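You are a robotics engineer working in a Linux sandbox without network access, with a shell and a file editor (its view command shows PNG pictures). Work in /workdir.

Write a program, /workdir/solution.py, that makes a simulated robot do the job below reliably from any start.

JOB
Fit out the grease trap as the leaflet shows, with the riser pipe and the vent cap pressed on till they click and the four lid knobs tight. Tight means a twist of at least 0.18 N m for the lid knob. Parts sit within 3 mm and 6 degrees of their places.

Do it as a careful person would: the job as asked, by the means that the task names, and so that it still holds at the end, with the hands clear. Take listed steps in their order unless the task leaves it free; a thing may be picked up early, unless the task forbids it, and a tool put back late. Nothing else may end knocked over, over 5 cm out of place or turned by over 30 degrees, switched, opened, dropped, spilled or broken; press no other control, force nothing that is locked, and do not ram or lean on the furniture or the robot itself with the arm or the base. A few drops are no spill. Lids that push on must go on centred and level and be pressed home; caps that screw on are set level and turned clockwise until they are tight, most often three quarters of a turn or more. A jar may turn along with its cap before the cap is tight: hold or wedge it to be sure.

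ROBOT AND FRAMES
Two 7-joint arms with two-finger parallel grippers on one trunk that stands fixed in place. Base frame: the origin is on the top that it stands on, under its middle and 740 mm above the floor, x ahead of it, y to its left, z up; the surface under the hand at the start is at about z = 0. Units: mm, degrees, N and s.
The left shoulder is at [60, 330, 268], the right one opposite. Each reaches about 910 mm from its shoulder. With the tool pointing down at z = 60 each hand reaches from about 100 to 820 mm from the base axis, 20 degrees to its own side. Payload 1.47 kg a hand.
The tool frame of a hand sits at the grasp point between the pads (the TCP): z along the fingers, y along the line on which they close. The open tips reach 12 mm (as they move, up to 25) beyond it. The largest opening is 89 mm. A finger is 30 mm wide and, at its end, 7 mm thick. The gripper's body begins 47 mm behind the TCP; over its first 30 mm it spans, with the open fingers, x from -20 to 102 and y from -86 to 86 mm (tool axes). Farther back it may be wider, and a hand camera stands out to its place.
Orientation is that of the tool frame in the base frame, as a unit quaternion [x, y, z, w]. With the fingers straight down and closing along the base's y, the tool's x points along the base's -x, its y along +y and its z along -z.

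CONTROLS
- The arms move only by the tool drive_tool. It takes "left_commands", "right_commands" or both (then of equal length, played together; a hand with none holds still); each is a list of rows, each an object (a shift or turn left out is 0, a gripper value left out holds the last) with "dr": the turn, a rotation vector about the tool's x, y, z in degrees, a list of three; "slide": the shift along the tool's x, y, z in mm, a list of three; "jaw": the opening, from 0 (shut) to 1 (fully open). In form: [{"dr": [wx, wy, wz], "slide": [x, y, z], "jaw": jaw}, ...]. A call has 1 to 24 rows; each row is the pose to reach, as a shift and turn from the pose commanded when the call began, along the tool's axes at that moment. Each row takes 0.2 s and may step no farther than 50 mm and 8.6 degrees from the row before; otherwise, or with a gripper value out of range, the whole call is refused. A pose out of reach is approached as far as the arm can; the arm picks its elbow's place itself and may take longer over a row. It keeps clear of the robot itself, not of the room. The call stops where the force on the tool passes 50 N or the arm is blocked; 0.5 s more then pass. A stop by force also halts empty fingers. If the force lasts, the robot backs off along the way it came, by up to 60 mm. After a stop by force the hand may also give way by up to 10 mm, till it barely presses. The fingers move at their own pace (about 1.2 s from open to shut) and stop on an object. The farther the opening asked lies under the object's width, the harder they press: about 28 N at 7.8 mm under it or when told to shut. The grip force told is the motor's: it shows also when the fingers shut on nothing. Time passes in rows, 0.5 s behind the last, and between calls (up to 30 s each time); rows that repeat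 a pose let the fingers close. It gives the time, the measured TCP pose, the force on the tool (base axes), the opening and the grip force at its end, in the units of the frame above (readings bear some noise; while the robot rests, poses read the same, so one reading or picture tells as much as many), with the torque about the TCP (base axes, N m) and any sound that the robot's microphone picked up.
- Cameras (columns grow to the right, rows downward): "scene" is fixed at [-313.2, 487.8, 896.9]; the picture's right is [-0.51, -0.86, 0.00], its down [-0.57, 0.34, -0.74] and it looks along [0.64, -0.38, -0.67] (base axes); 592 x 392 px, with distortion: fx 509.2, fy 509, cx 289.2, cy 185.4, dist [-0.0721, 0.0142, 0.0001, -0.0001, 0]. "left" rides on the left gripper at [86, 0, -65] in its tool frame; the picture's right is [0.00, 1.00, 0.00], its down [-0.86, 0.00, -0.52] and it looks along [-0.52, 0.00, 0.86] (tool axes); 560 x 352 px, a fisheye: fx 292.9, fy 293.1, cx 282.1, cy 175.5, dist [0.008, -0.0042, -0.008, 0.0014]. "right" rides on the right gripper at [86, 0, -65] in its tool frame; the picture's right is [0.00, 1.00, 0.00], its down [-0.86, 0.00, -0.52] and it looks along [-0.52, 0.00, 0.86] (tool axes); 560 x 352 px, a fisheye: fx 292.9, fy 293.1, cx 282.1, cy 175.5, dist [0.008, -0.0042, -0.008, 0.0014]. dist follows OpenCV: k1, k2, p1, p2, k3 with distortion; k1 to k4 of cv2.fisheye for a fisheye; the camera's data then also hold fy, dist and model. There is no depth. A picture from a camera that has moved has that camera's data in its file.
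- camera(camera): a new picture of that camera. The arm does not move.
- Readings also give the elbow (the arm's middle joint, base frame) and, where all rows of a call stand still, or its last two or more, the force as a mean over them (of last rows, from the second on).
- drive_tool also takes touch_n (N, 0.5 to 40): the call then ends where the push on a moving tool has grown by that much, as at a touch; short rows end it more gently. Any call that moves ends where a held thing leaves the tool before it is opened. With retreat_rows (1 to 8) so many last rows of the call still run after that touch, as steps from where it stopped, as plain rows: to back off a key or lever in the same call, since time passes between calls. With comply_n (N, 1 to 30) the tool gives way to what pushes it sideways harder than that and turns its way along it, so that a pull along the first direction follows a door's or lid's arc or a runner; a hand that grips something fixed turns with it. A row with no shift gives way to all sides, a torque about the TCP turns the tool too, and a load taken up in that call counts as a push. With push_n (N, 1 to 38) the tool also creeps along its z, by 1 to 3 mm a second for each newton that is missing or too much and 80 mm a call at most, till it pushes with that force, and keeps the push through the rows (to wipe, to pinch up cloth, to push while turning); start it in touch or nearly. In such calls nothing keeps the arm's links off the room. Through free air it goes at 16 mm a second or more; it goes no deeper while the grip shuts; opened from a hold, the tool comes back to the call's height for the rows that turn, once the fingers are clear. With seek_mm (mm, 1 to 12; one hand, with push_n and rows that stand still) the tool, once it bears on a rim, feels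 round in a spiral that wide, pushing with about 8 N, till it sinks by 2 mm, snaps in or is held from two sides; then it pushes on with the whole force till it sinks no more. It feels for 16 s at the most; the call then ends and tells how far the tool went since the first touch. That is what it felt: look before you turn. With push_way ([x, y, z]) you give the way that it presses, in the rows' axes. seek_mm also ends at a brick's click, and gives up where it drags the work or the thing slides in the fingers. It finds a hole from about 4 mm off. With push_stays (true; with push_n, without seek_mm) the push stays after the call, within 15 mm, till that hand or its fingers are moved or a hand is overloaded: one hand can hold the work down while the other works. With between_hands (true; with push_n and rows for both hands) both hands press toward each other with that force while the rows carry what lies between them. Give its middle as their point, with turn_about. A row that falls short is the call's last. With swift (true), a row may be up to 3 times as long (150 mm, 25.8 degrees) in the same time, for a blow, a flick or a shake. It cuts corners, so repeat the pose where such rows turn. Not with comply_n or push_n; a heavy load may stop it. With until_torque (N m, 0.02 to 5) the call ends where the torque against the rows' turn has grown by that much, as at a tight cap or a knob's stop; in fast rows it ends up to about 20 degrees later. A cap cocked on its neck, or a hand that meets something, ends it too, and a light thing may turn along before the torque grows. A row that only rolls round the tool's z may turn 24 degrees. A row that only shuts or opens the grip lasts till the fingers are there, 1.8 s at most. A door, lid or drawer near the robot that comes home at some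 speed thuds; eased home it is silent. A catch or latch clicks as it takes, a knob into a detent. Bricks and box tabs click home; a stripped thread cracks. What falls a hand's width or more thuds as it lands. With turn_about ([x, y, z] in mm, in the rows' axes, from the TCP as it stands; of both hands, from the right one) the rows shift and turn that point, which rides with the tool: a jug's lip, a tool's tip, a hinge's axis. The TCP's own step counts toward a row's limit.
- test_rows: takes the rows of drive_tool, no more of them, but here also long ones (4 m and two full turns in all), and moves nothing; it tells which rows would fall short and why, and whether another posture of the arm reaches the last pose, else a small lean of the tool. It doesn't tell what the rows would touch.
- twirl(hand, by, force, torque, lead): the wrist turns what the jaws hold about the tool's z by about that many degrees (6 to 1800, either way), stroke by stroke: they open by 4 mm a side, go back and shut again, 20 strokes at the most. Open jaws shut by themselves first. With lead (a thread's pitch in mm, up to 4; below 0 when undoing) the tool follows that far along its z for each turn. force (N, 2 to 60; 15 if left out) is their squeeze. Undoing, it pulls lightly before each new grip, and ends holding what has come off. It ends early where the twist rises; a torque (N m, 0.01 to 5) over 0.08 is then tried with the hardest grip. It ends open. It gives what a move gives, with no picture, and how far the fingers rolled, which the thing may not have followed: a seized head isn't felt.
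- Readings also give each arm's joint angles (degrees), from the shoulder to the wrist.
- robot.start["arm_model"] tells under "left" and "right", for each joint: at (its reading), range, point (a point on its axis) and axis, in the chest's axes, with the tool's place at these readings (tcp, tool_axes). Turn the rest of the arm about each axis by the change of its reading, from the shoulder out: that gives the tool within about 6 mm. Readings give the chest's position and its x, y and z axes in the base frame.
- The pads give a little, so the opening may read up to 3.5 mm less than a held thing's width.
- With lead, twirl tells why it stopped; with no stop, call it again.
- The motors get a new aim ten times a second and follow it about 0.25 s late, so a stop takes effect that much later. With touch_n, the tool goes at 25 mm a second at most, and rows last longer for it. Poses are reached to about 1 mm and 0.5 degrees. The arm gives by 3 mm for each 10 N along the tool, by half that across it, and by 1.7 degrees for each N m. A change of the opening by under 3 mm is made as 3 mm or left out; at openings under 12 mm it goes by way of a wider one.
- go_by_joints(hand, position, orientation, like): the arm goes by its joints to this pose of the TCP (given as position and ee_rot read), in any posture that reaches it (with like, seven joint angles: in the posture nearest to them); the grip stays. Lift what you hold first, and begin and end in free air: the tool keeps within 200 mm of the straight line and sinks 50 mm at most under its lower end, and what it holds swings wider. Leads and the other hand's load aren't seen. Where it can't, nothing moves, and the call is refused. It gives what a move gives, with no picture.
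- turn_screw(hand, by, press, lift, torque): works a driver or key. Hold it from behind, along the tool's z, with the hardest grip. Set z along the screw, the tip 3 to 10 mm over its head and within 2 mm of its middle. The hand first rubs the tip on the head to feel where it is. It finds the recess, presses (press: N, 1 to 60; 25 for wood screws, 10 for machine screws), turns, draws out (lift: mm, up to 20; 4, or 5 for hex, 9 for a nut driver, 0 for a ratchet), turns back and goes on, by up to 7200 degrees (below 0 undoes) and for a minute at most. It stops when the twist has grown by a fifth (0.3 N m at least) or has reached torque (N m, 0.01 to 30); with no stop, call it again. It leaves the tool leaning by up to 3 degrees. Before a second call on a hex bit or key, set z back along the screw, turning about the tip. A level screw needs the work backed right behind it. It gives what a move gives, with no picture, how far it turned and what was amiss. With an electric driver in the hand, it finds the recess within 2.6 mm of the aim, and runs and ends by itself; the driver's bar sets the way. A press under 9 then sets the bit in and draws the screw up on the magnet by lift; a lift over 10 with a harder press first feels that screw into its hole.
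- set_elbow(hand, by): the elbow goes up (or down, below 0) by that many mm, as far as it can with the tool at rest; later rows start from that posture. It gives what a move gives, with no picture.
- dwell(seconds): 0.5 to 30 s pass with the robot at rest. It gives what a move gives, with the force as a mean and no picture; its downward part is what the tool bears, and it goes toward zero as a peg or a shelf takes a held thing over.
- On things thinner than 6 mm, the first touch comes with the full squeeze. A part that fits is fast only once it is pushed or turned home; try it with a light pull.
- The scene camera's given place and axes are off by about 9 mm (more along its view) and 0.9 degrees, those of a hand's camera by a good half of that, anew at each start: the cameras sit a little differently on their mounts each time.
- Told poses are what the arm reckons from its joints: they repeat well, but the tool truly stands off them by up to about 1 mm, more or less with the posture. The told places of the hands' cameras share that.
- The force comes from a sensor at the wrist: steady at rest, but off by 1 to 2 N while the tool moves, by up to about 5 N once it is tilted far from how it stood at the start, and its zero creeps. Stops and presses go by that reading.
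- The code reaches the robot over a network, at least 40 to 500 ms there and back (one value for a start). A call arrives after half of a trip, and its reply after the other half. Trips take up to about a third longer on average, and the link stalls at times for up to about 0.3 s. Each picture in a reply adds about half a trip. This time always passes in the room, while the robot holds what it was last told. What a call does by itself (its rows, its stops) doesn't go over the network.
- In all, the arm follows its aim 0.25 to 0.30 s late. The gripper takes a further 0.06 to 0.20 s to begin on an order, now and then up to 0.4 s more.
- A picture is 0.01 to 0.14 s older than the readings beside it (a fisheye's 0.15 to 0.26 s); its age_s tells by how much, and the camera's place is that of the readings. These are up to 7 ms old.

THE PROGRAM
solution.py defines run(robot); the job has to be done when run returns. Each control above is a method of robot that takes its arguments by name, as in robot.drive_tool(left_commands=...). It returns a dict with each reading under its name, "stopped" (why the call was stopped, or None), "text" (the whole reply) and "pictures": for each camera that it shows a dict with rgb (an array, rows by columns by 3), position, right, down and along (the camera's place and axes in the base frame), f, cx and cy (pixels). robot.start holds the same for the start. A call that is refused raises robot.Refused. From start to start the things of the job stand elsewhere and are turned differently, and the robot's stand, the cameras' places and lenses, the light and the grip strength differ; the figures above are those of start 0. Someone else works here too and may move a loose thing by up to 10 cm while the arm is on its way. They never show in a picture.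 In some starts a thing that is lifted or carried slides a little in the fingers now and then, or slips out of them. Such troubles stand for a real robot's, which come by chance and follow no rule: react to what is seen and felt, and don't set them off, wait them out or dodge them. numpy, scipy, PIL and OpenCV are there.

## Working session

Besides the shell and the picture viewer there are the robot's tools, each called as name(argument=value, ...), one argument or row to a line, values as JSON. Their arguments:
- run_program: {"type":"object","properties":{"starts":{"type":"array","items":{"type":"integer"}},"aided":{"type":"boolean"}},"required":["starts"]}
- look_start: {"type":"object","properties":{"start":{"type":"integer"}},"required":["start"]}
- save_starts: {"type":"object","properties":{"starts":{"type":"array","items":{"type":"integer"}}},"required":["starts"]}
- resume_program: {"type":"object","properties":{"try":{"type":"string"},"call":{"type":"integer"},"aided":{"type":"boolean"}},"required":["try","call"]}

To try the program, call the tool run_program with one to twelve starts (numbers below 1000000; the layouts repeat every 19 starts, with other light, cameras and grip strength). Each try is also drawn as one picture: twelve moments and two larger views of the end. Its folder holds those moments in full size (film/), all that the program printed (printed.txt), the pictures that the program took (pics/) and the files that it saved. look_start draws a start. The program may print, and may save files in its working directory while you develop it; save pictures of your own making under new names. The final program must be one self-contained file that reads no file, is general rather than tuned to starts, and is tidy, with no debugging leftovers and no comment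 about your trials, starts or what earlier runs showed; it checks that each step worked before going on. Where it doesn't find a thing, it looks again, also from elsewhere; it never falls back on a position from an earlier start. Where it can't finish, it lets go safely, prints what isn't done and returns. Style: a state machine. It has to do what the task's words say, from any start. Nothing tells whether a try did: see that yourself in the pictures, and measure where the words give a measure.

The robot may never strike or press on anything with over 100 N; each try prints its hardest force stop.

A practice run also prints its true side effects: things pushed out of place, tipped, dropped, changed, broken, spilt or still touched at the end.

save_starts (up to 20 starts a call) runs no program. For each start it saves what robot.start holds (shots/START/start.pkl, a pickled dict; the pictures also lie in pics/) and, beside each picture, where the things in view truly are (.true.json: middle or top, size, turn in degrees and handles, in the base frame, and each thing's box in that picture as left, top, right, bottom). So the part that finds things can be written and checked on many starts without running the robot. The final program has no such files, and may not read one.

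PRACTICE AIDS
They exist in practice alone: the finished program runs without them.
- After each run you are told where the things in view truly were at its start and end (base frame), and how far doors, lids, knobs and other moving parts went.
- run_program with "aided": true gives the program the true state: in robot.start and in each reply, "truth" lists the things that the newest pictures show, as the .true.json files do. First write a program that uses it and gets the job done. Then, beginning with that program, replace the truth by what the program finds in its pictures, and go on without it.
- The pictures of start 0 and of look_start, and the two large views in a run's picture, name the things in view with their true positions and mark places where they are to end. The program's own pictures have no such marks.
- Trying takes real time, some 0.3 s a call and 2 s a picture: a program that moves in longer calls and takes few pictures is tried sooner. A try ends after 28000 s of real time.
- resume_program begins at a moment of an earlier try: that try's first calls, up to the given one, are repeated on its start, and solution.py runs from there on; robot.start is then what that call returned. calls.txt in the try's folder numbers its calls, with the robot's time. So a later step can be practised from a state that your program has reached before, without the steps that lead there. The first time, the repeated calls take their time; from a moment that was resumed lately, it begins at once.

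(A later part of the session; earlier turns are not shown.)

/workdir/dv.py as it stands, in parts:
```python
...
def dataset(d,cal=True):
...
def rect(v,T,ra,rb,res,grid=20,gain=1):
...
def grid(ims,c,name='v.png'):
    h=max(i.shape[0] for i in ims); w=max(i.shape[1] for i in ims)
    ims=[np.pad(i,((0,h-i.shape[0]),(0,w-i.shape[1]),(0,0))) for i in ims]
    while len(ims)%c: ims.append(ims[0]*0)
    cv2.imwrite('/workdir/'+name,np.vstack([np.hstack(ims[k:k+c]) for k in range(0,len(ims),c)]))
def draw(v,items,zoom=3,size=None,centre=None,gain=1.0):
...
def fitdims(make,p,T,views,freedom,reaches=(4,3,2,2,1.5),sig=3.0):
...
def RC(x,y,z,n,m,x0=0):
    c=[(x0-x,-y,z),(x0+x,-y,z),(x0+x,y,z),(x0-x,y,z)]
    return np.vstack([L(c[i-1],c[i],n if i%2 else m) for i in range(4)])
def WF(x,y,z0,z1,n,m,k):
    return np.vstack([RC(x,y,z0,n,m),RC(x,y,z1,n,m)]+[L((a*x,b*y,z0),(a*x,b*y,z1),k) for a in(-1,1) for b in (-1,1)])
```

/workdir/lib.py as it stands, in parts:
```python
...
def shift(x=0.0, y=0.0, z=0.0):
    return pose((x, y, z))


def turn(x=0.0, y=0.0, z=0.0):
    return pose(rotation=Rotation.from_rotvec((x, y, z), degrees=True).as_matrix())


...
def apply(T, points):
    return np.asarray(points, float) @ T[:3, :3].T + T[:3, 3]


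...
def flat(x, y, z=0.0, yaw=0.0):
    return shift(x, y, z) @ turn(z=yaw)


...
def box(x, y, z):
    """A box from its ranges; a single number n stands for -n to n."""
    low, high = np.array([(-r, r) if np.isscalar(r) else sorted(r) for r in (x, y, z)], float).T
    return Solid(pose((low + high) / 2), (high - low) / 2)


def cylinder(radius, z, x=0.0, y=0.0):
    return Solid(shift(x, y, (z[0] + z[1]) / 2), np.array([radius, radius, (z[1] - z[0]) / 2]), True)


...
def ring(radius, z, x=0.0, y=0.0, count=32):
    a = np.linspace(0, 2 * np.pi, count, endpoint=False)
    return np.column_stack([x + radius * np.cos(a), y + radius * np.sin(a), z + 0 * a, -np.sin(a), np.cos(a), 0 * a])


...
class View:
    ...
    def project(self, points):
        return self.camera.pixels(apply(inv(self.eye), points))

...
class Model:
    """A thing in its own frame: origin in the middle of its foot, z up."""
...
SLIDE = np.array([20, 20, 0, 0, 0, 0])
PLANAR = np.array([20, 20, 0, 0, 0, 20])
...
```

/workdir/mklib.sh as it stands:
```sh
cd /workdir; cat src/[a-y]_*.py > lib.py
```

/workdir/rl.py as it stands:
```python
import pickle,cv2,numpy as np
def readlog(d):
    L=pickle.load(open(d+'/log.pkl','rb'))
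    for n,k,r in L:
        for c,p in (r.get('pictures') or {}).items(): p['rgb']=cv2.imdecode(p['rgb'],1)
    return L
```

View /workdir/v.png

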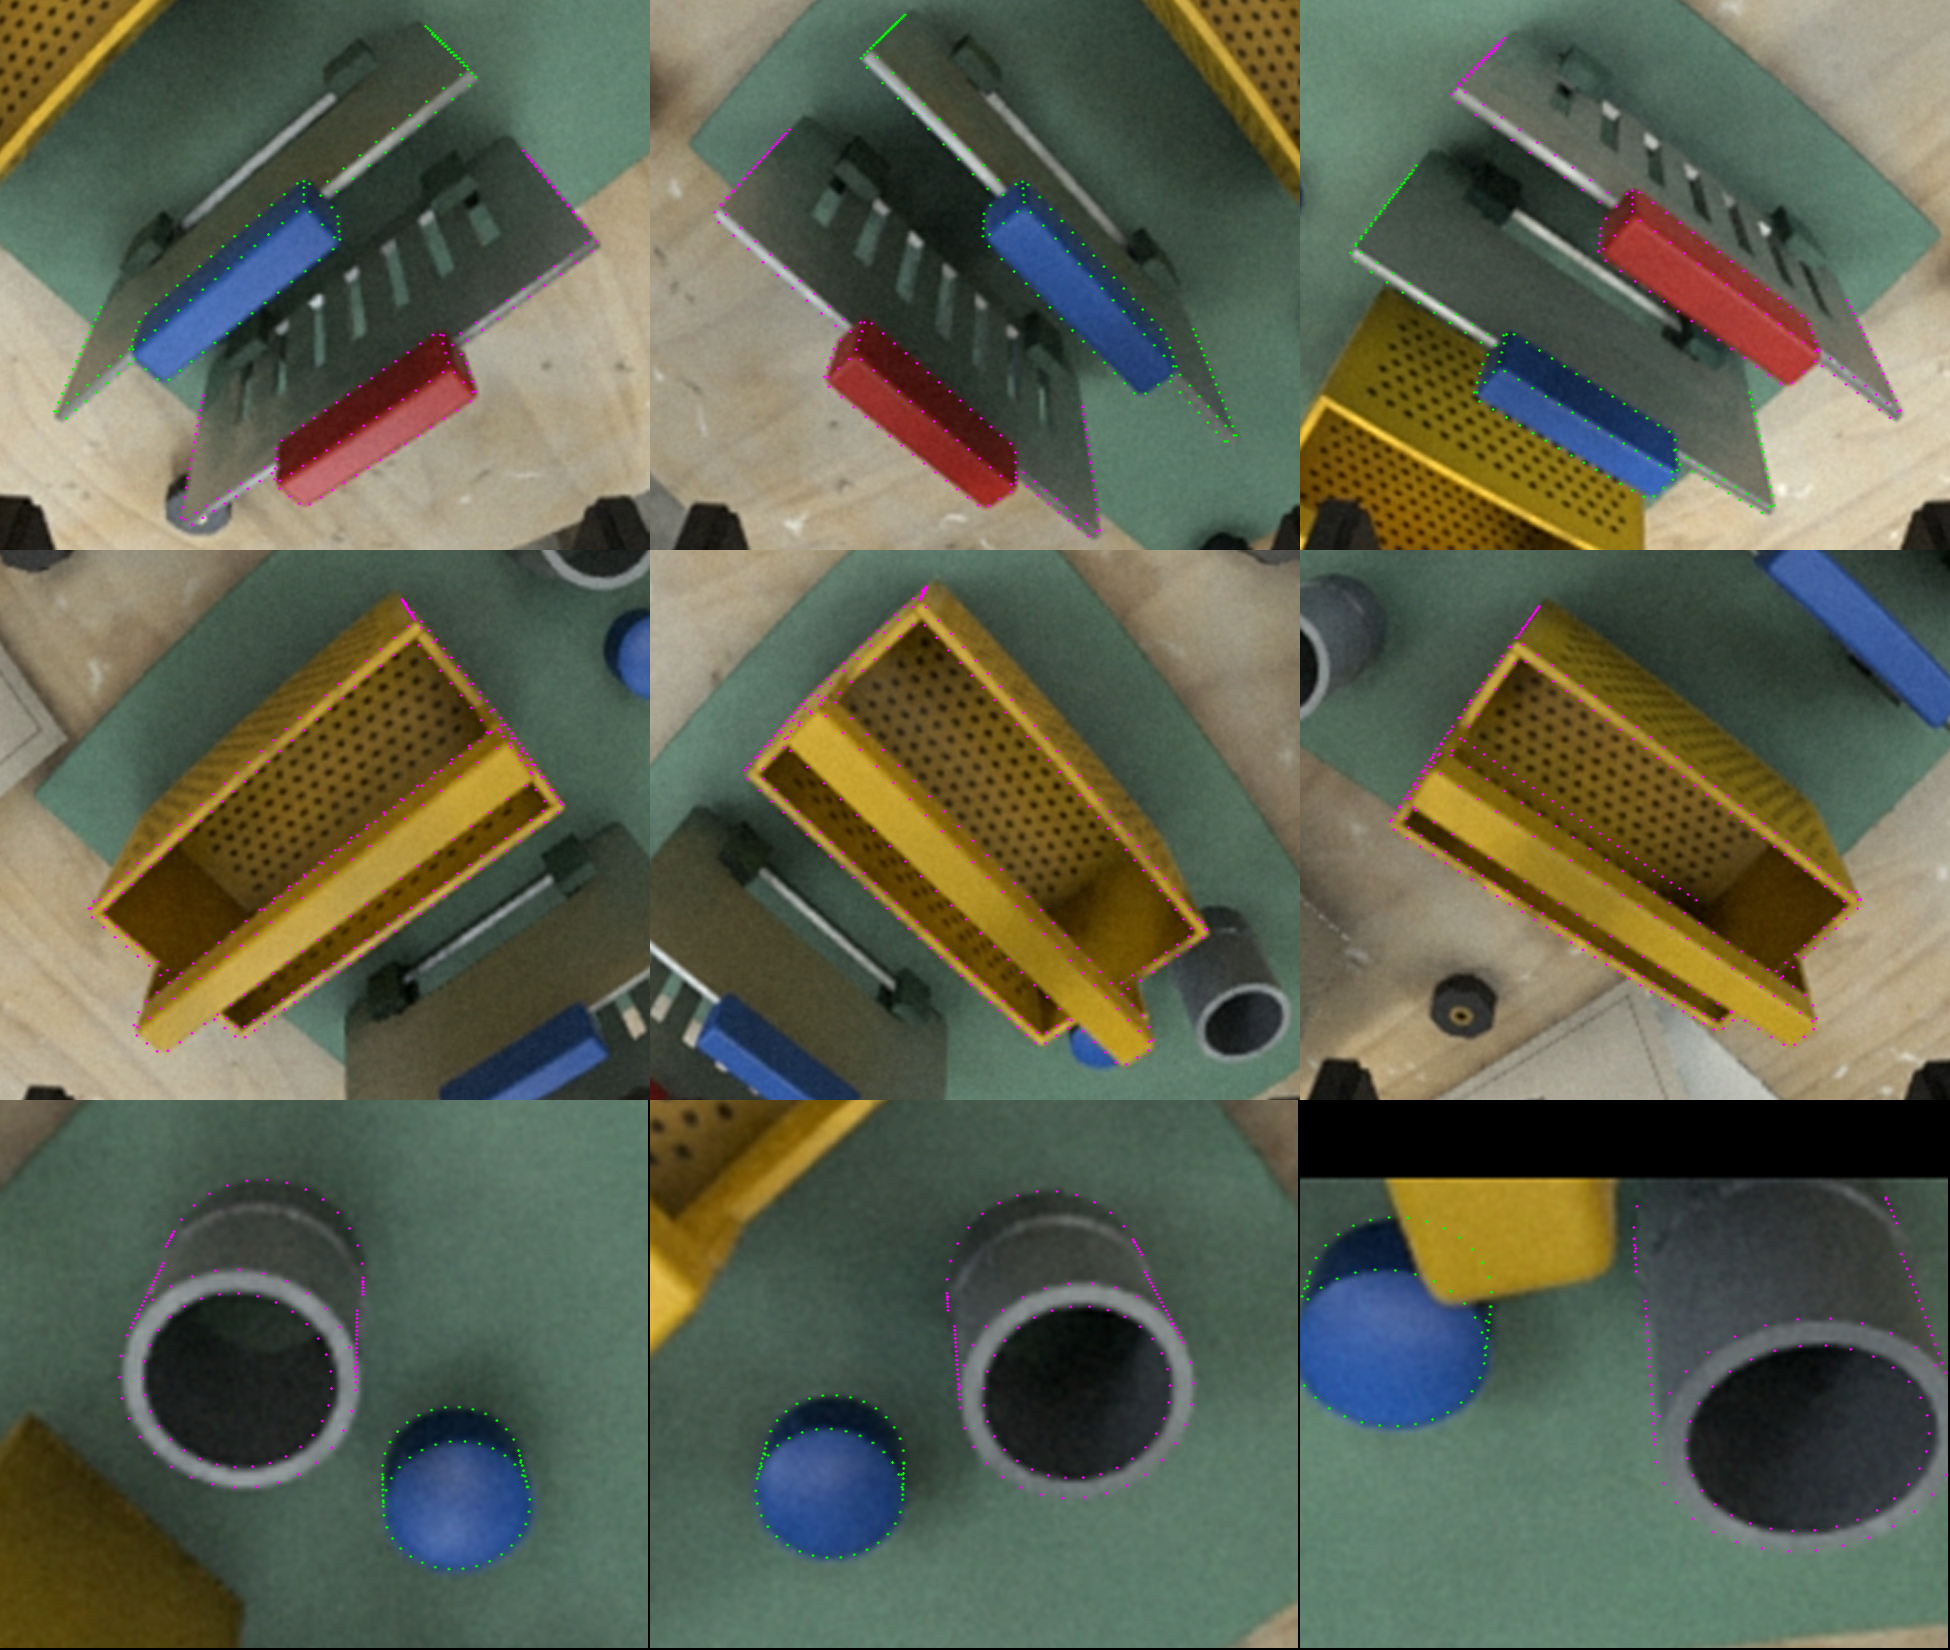

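```bash
cd /workdir && python3 - <<'E'
from dv import *
V,c,_,L_=dataset('runs/009_start38')
def crop(i,p,s=(140,110),z=4.5):
    v=V[i]; u=v.project(np.array([p],float))[0]
    return draw(v,[],z,s,u,1.3)[::-1,::-1]
Tl=flat(319,-395,18,-131.5)
ims=[crop(i,apply(Tl,(91,0,10))) for i in (48,51,52)]+[crop(i,apply(Tl,(0,0,20)),(280,220),2.25) for i in (47,48,51)]+[crop(i,(512,418,10),(90,70),7) for i in (22,23,24)]
grid(ims,3)
E
```

```text
(no output)
```

View /workdir/v.png

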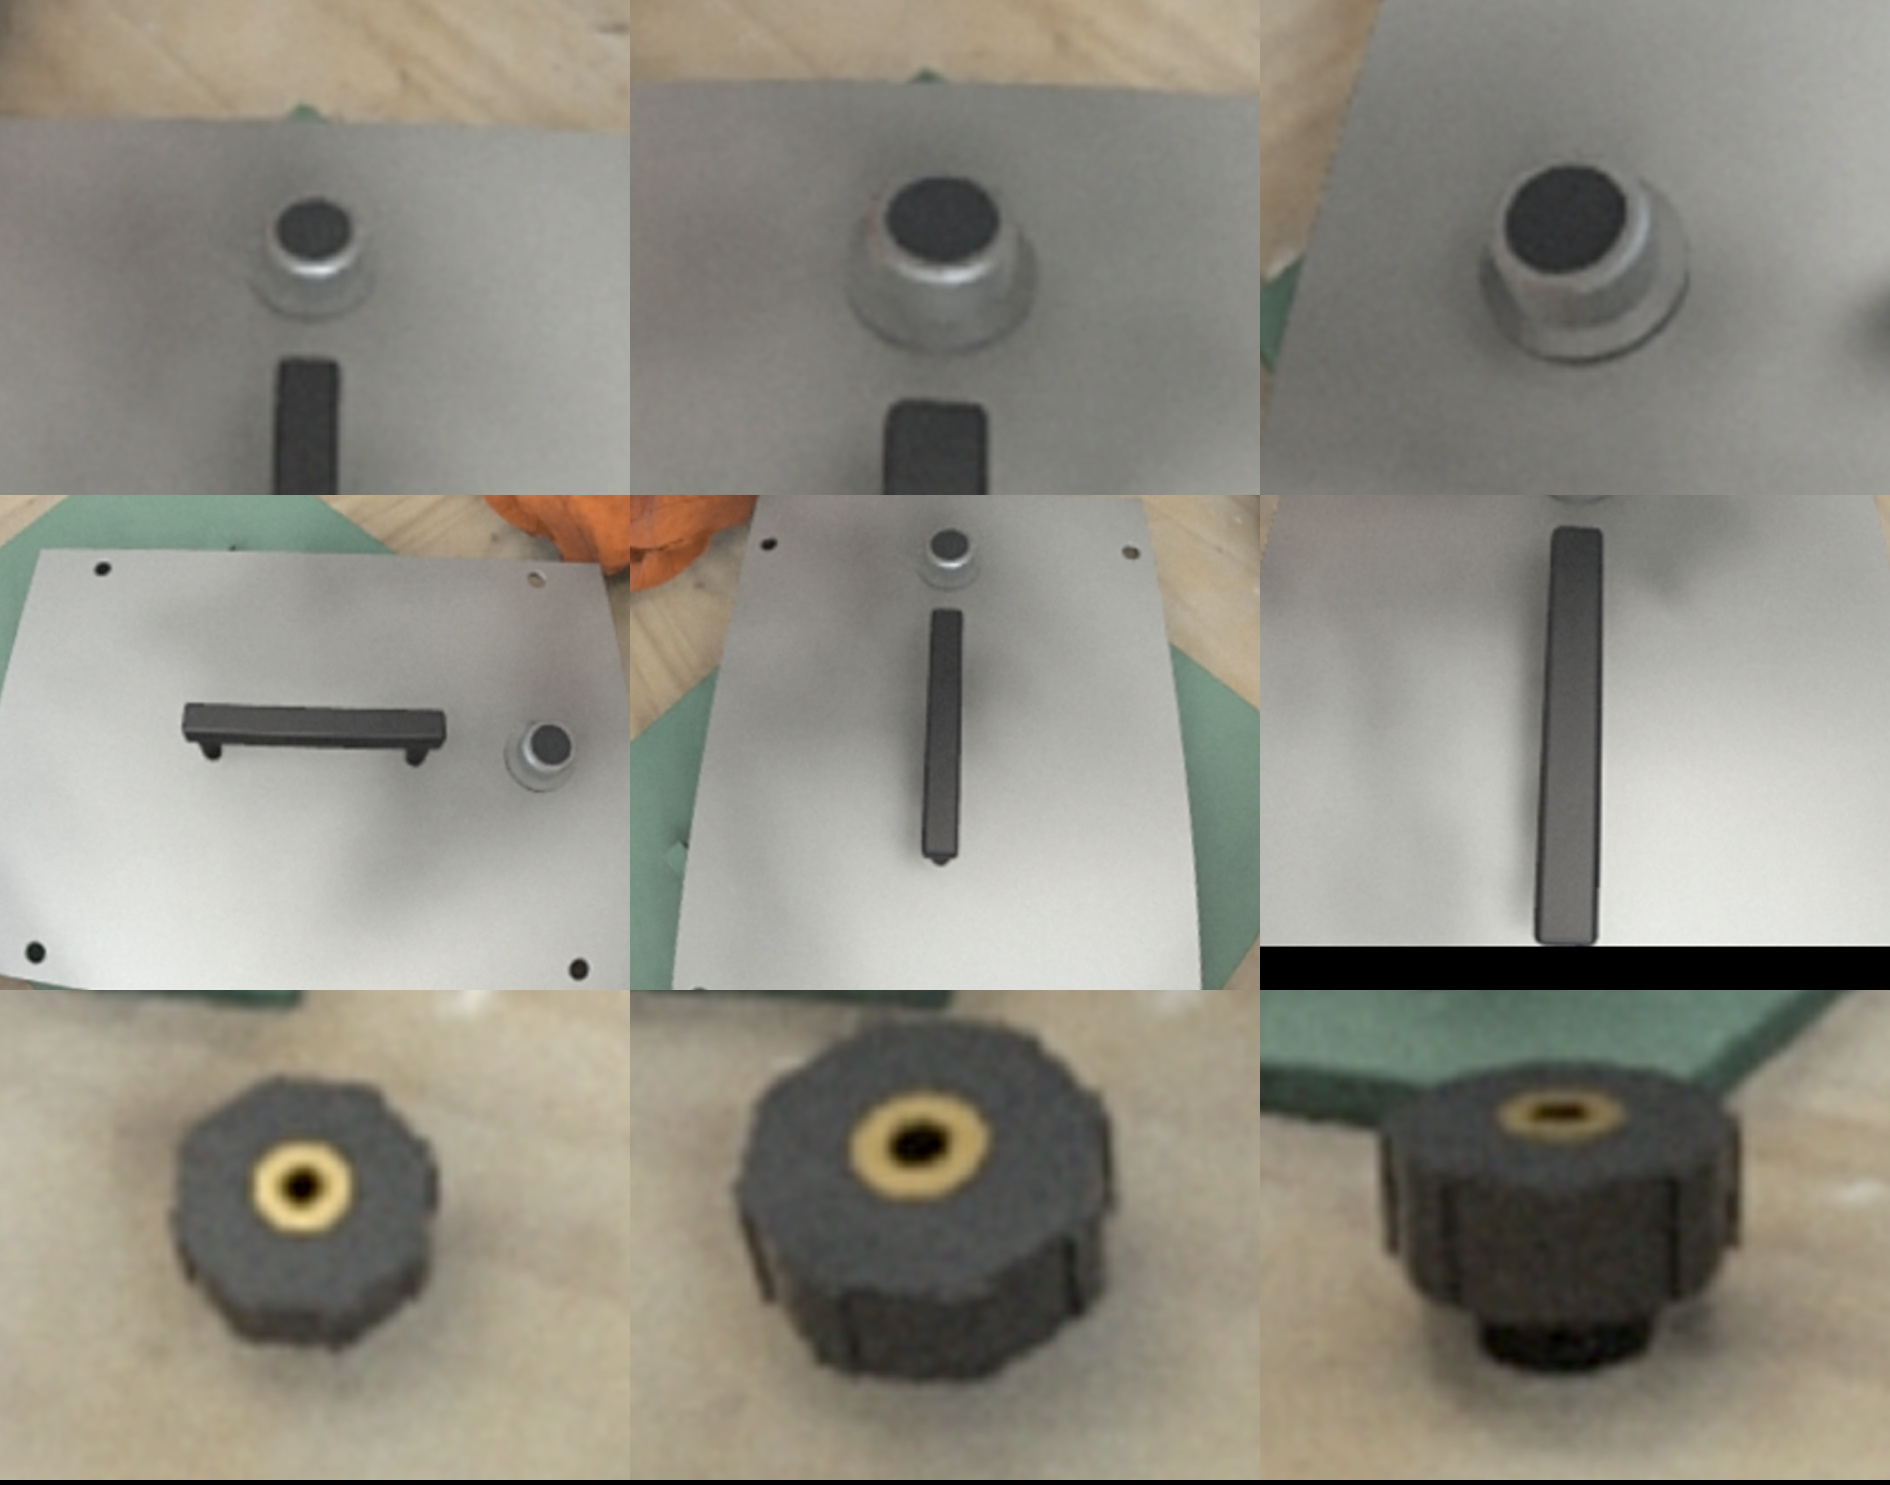

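```bash
cd /workdir && cat > dim3.py <<'E'
from dv import *
V,c,_,_=dataset('runs/009_start38')
l=[v for v in V if v.tag=='lid']
def lid(ox,oy,z,hx,hy,hr,bx,by,bz,bz0,vx,vr,vz,fr):
    S=[box(ox,oy,(0,z)),box(bx,by,(bz0,bz)),cylinder(11,(z,vz-2),vx)]
    return Model('l',S,np.vstack([RC(ox,oy,z,40,30),WF(bx,by,bz0,bz,20,3,3),ring(vr,vz,vx),ring(fr,z+1,vx)]+[ring(hr,z,a*hx,b*hy,16) for a in(-1,1) for b in(-1,1)]))
m,T=fitdims(lid,dict(ox=135,oy=96,z=3,hx=100,hy=85,hr=4,bx=50,by=6,bz=39,bz0=29,vx=91,vr=9,vz=17,fr=15),flat(319,-395,18,-131.5),l,PLANAR,(7,5,4,3,2,2,1.5))
ims=[draw(l[i],[(m,T)],1.6,(560,352),(280,176)) for i in (0,5)]
k=[v for v in V if v.tag=='knob']
def knob(r,h,h0,rb,rr,rh):
    B=[cylinder(r,(h0,h)),cylinder(rb,(0,h0))]
    return Model('k',B,np.vstack([ring(r,h),ring(r,h0),ring(rb,0),ring(rr,h),ring(rh,h,count=12)]),B)
m,T=fitdims(knob,dict(r=13.5,h=20,h0=7,rb=7.5,rr=5,rh=2),flat(512,418,0,0),k,SLIDE,(4,3,2,2,1.5))
ims+=[draw(k[i],[(m,T)],8,(112,70)) for i in (2,3)]
grid(ims,2)
E
python3 dim3.py
```

```text
{'ox': 134.51, 'oy': 95.82, 'z': 3.48, 'hx': 99.56, 'hy': 84.7, 'hr': 3.49, 'bx': 43.84, 'by': 5.36, 'bz': 39.18, 'bz0': 29.47, 'vx': 89.9, 'vr': 8.03, 'vz': 17.7, 'fr': 15.44} pose [ 318.87 -395.19   18.  ] [   0.     -0.   -131.51] res 0.32
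{'r': 14.44, 'h': 20.24, 'h0': 8.75, 'rb': 7.2, 'rr': 5.34, 'rh': 1.7} pose [511.61 416.88   0.  ] [-0. -0. -0.] res 0.4
```

View /workdir/v.png

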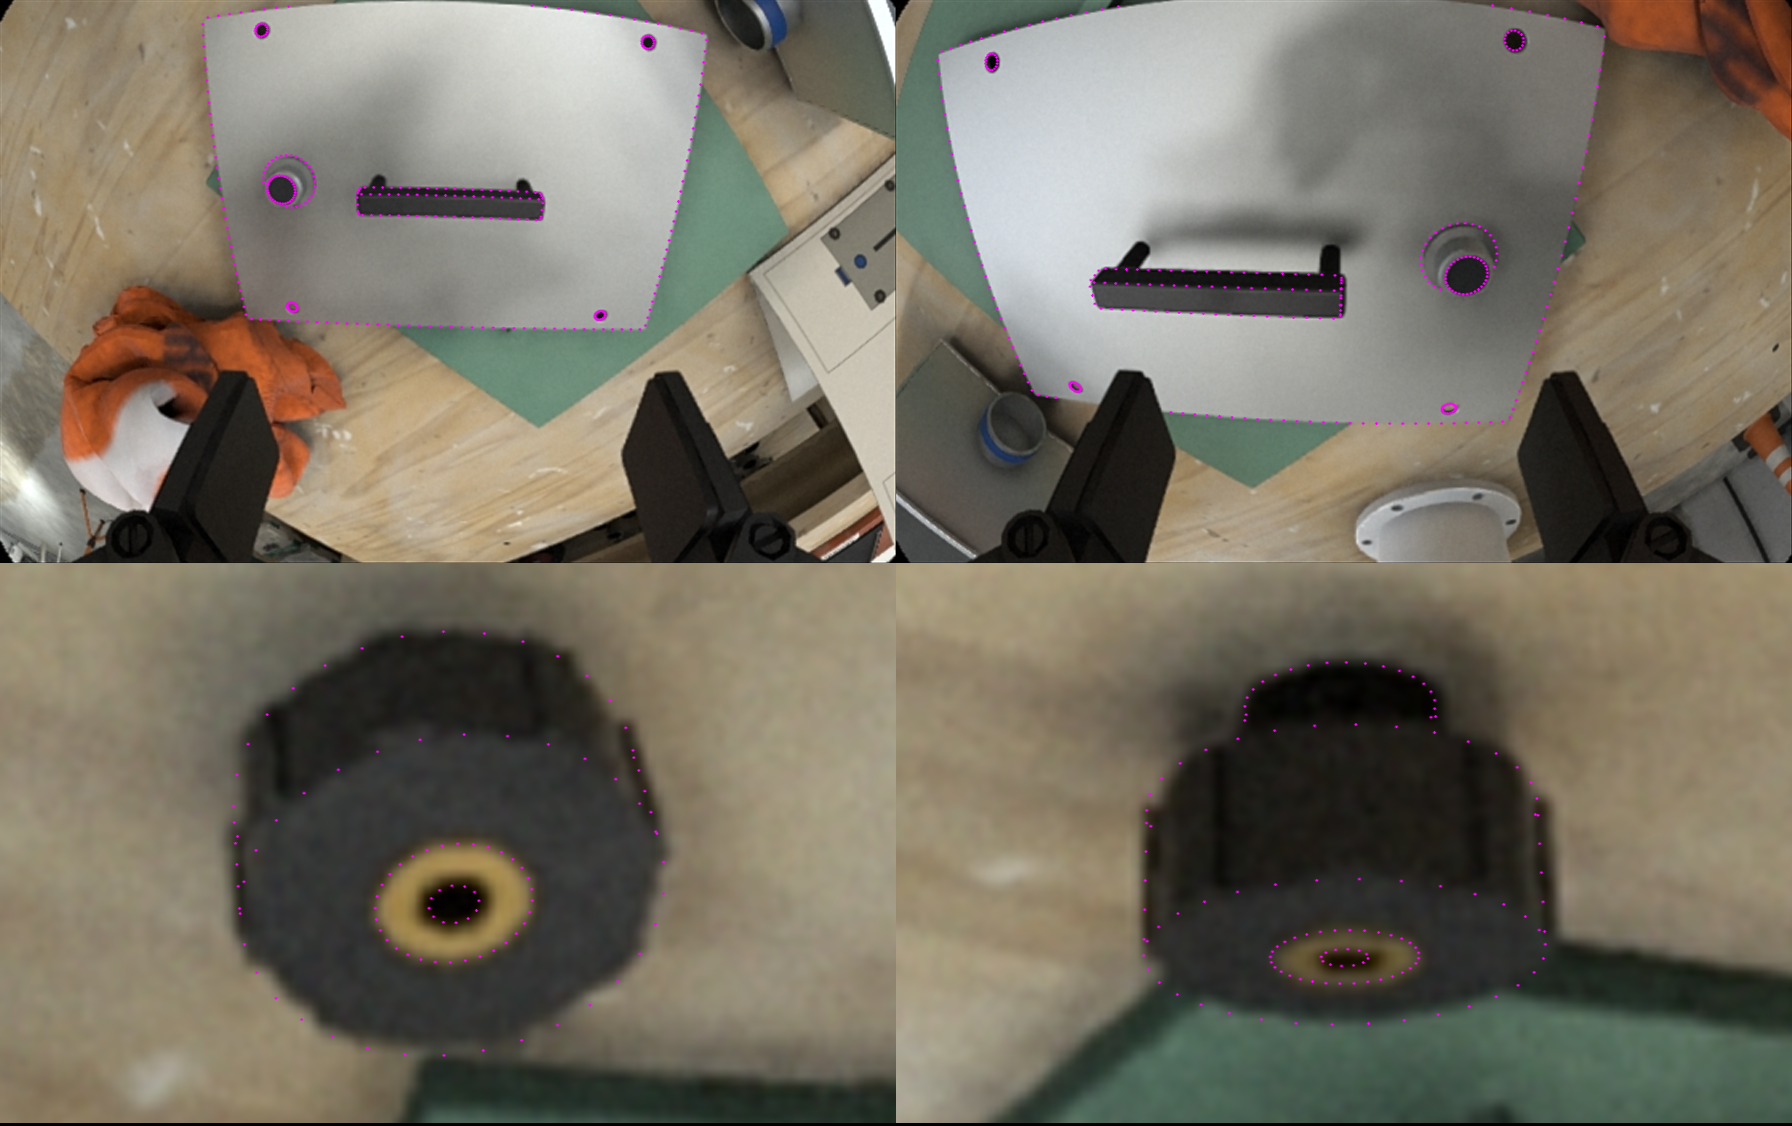

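```bash
cd /workdir && python3 - <<'E'
from dv import *
V,c,_,L_=dataset('runs/009_start38')
grid([draw(V[i],[],1.7,(560,352),(280,176),1.4)[::-1,::-1] for i in (38,39,41,42,44,45)],2)
E
```

```text
(no output)
```

View /workdir/v.png

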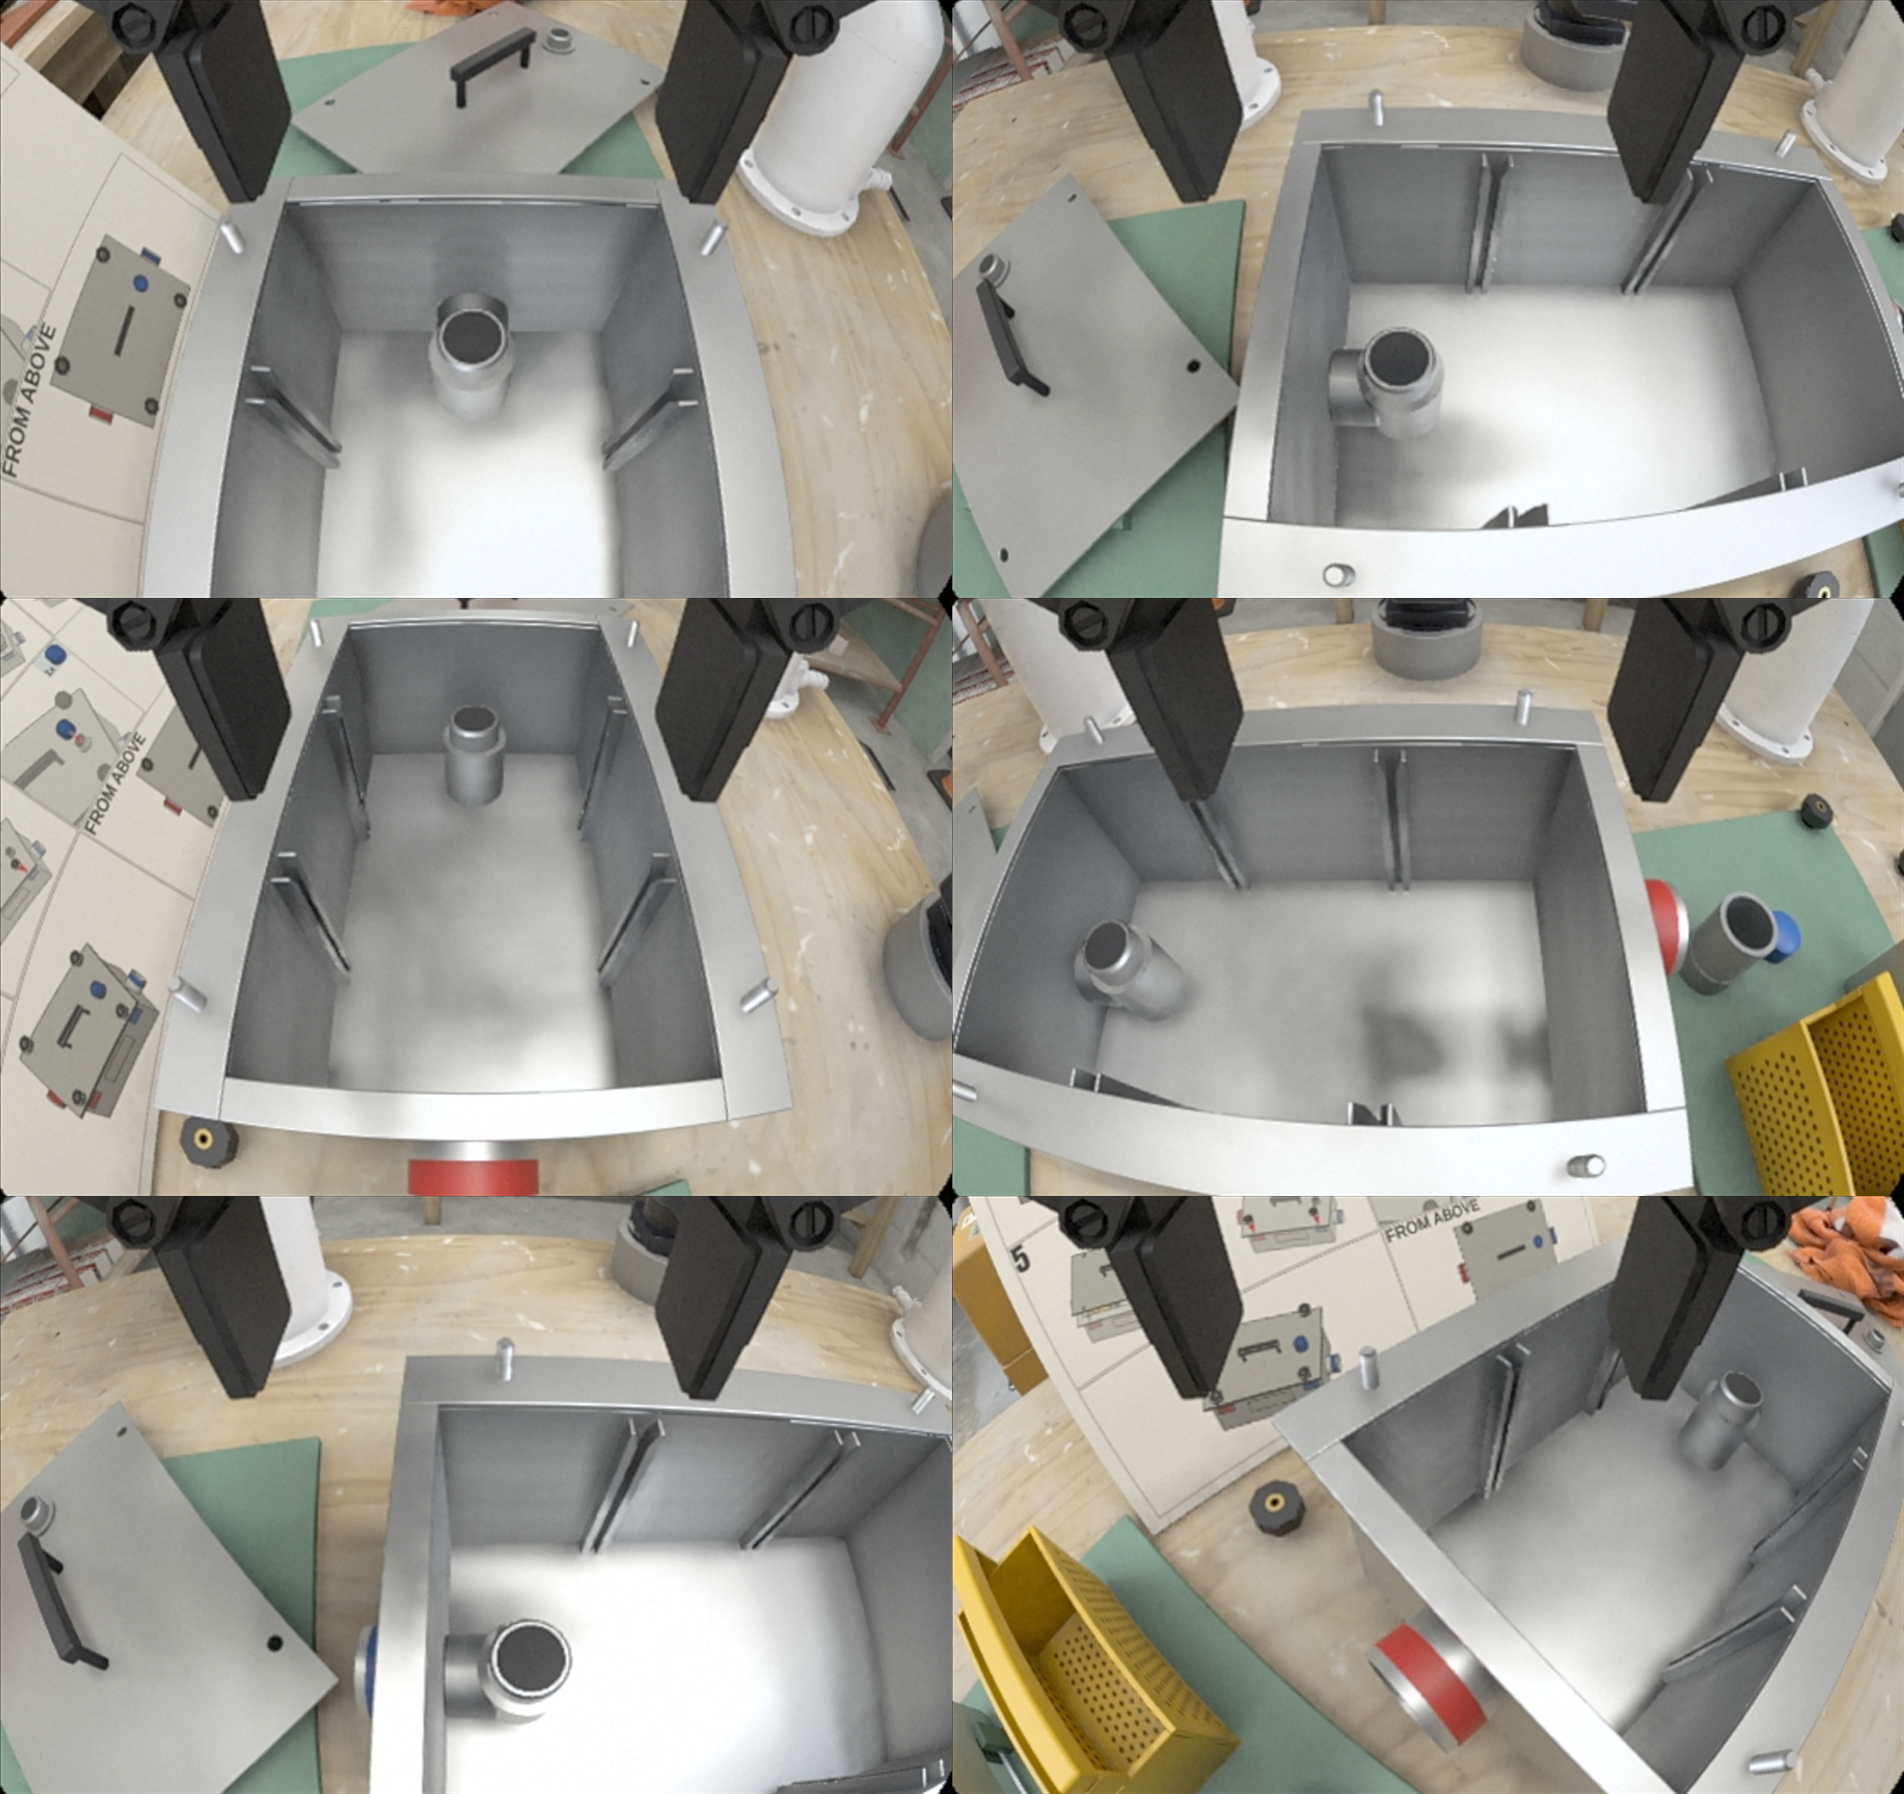

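```bash
cd /workdir && python3 - <<'E'
from dv import *
V,c,_,L_=dataset('runs/009_start38')
t=[v for v in V if v.tag=='tank']
def tank(ox,oy,ix,iy,z,sx,sy,sr,sz,ux,uz,ur,a,b,w,ry,fw,fz,fl,bw):
    S=[box(ox,(s*iy,s*oy),(z-3,z)) for s in(-1,1)]+[box((s*ix,s*ox),oy,(z-3,z)) for s in(-1,1)]+[box(ix+2,(s*iy,s*(iy+2)),(0,z)) for s in(-1,1)]+[box((s*ix,s*(ix+2)),iy,(0,z)) for s in(-1,1)]
    B=[cylinder(sr,(z,sz),p*sx,q*sy) for p in(-1,1) for q in(-1,1)]
    E=[RC(ox,oy,z,40,30),RC(ix,iy,z,40,30),ring(ur,uz,ux),RC(ix,iy,fl,20,20)]+[ring(sr,sz,p*sx,q*sy,8) for p in(-1,1) for q in(-1,1)]
    return Model('t',S+B,np.vstack(E),B)
m,T=fitdims(tank,dict(ox=135,oy=96,ix=122,iy=72,z=118,sx=100,sy=85,sr=3,sz=134,ux=90,uz=68,ur=11.7,a=0,b=0,w=0,ry=0,fw=0,fz=0,fl=4,bw=0),flat(335,-60,0,-90),t,PLANAR)
pickle.dump(T,open('T38.pkl','wb'))
ims=[]
for i in (39,42):
  for y in (-64,):
    ims.append(rect(V[i],T@shift(0,y,0)@turn(x=90),(-70,70),(125,-5),0.16,10,1.4))
for i in (40,43):
    ims.append(rect(V[i],T@shift(0,0,111),(-70,70),(-80,80)[::-1],0.16,10,1.4) if 0 else rect(V[i],T@shift(0,0,111),(-70,70),(-85,-45),0.16,10,1.4))
grid(ims,2)
E
```

```text
{'ox': 134.96, 'oy': 95.58, 'ix': 121.86, 'iy': 71.82, 'z': 118.05, 'sx': 99.72, 'sy': 84.55, 'sr': 2.59, 'sz': 134.04, 'ux': 89.89, 'uz': 68.5, 'ur': 11.69, 'a': 0.0, 'b': -0.0, 'w': 0.0, 'ry': 0.0, 'fw': 0.0, 'fz': 0.0, 'fl': 11.81, 'bw': 0.0} pose [335.03 -60.15   0.  ] [ -0.    -0.   -90.01] res 0.3
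```

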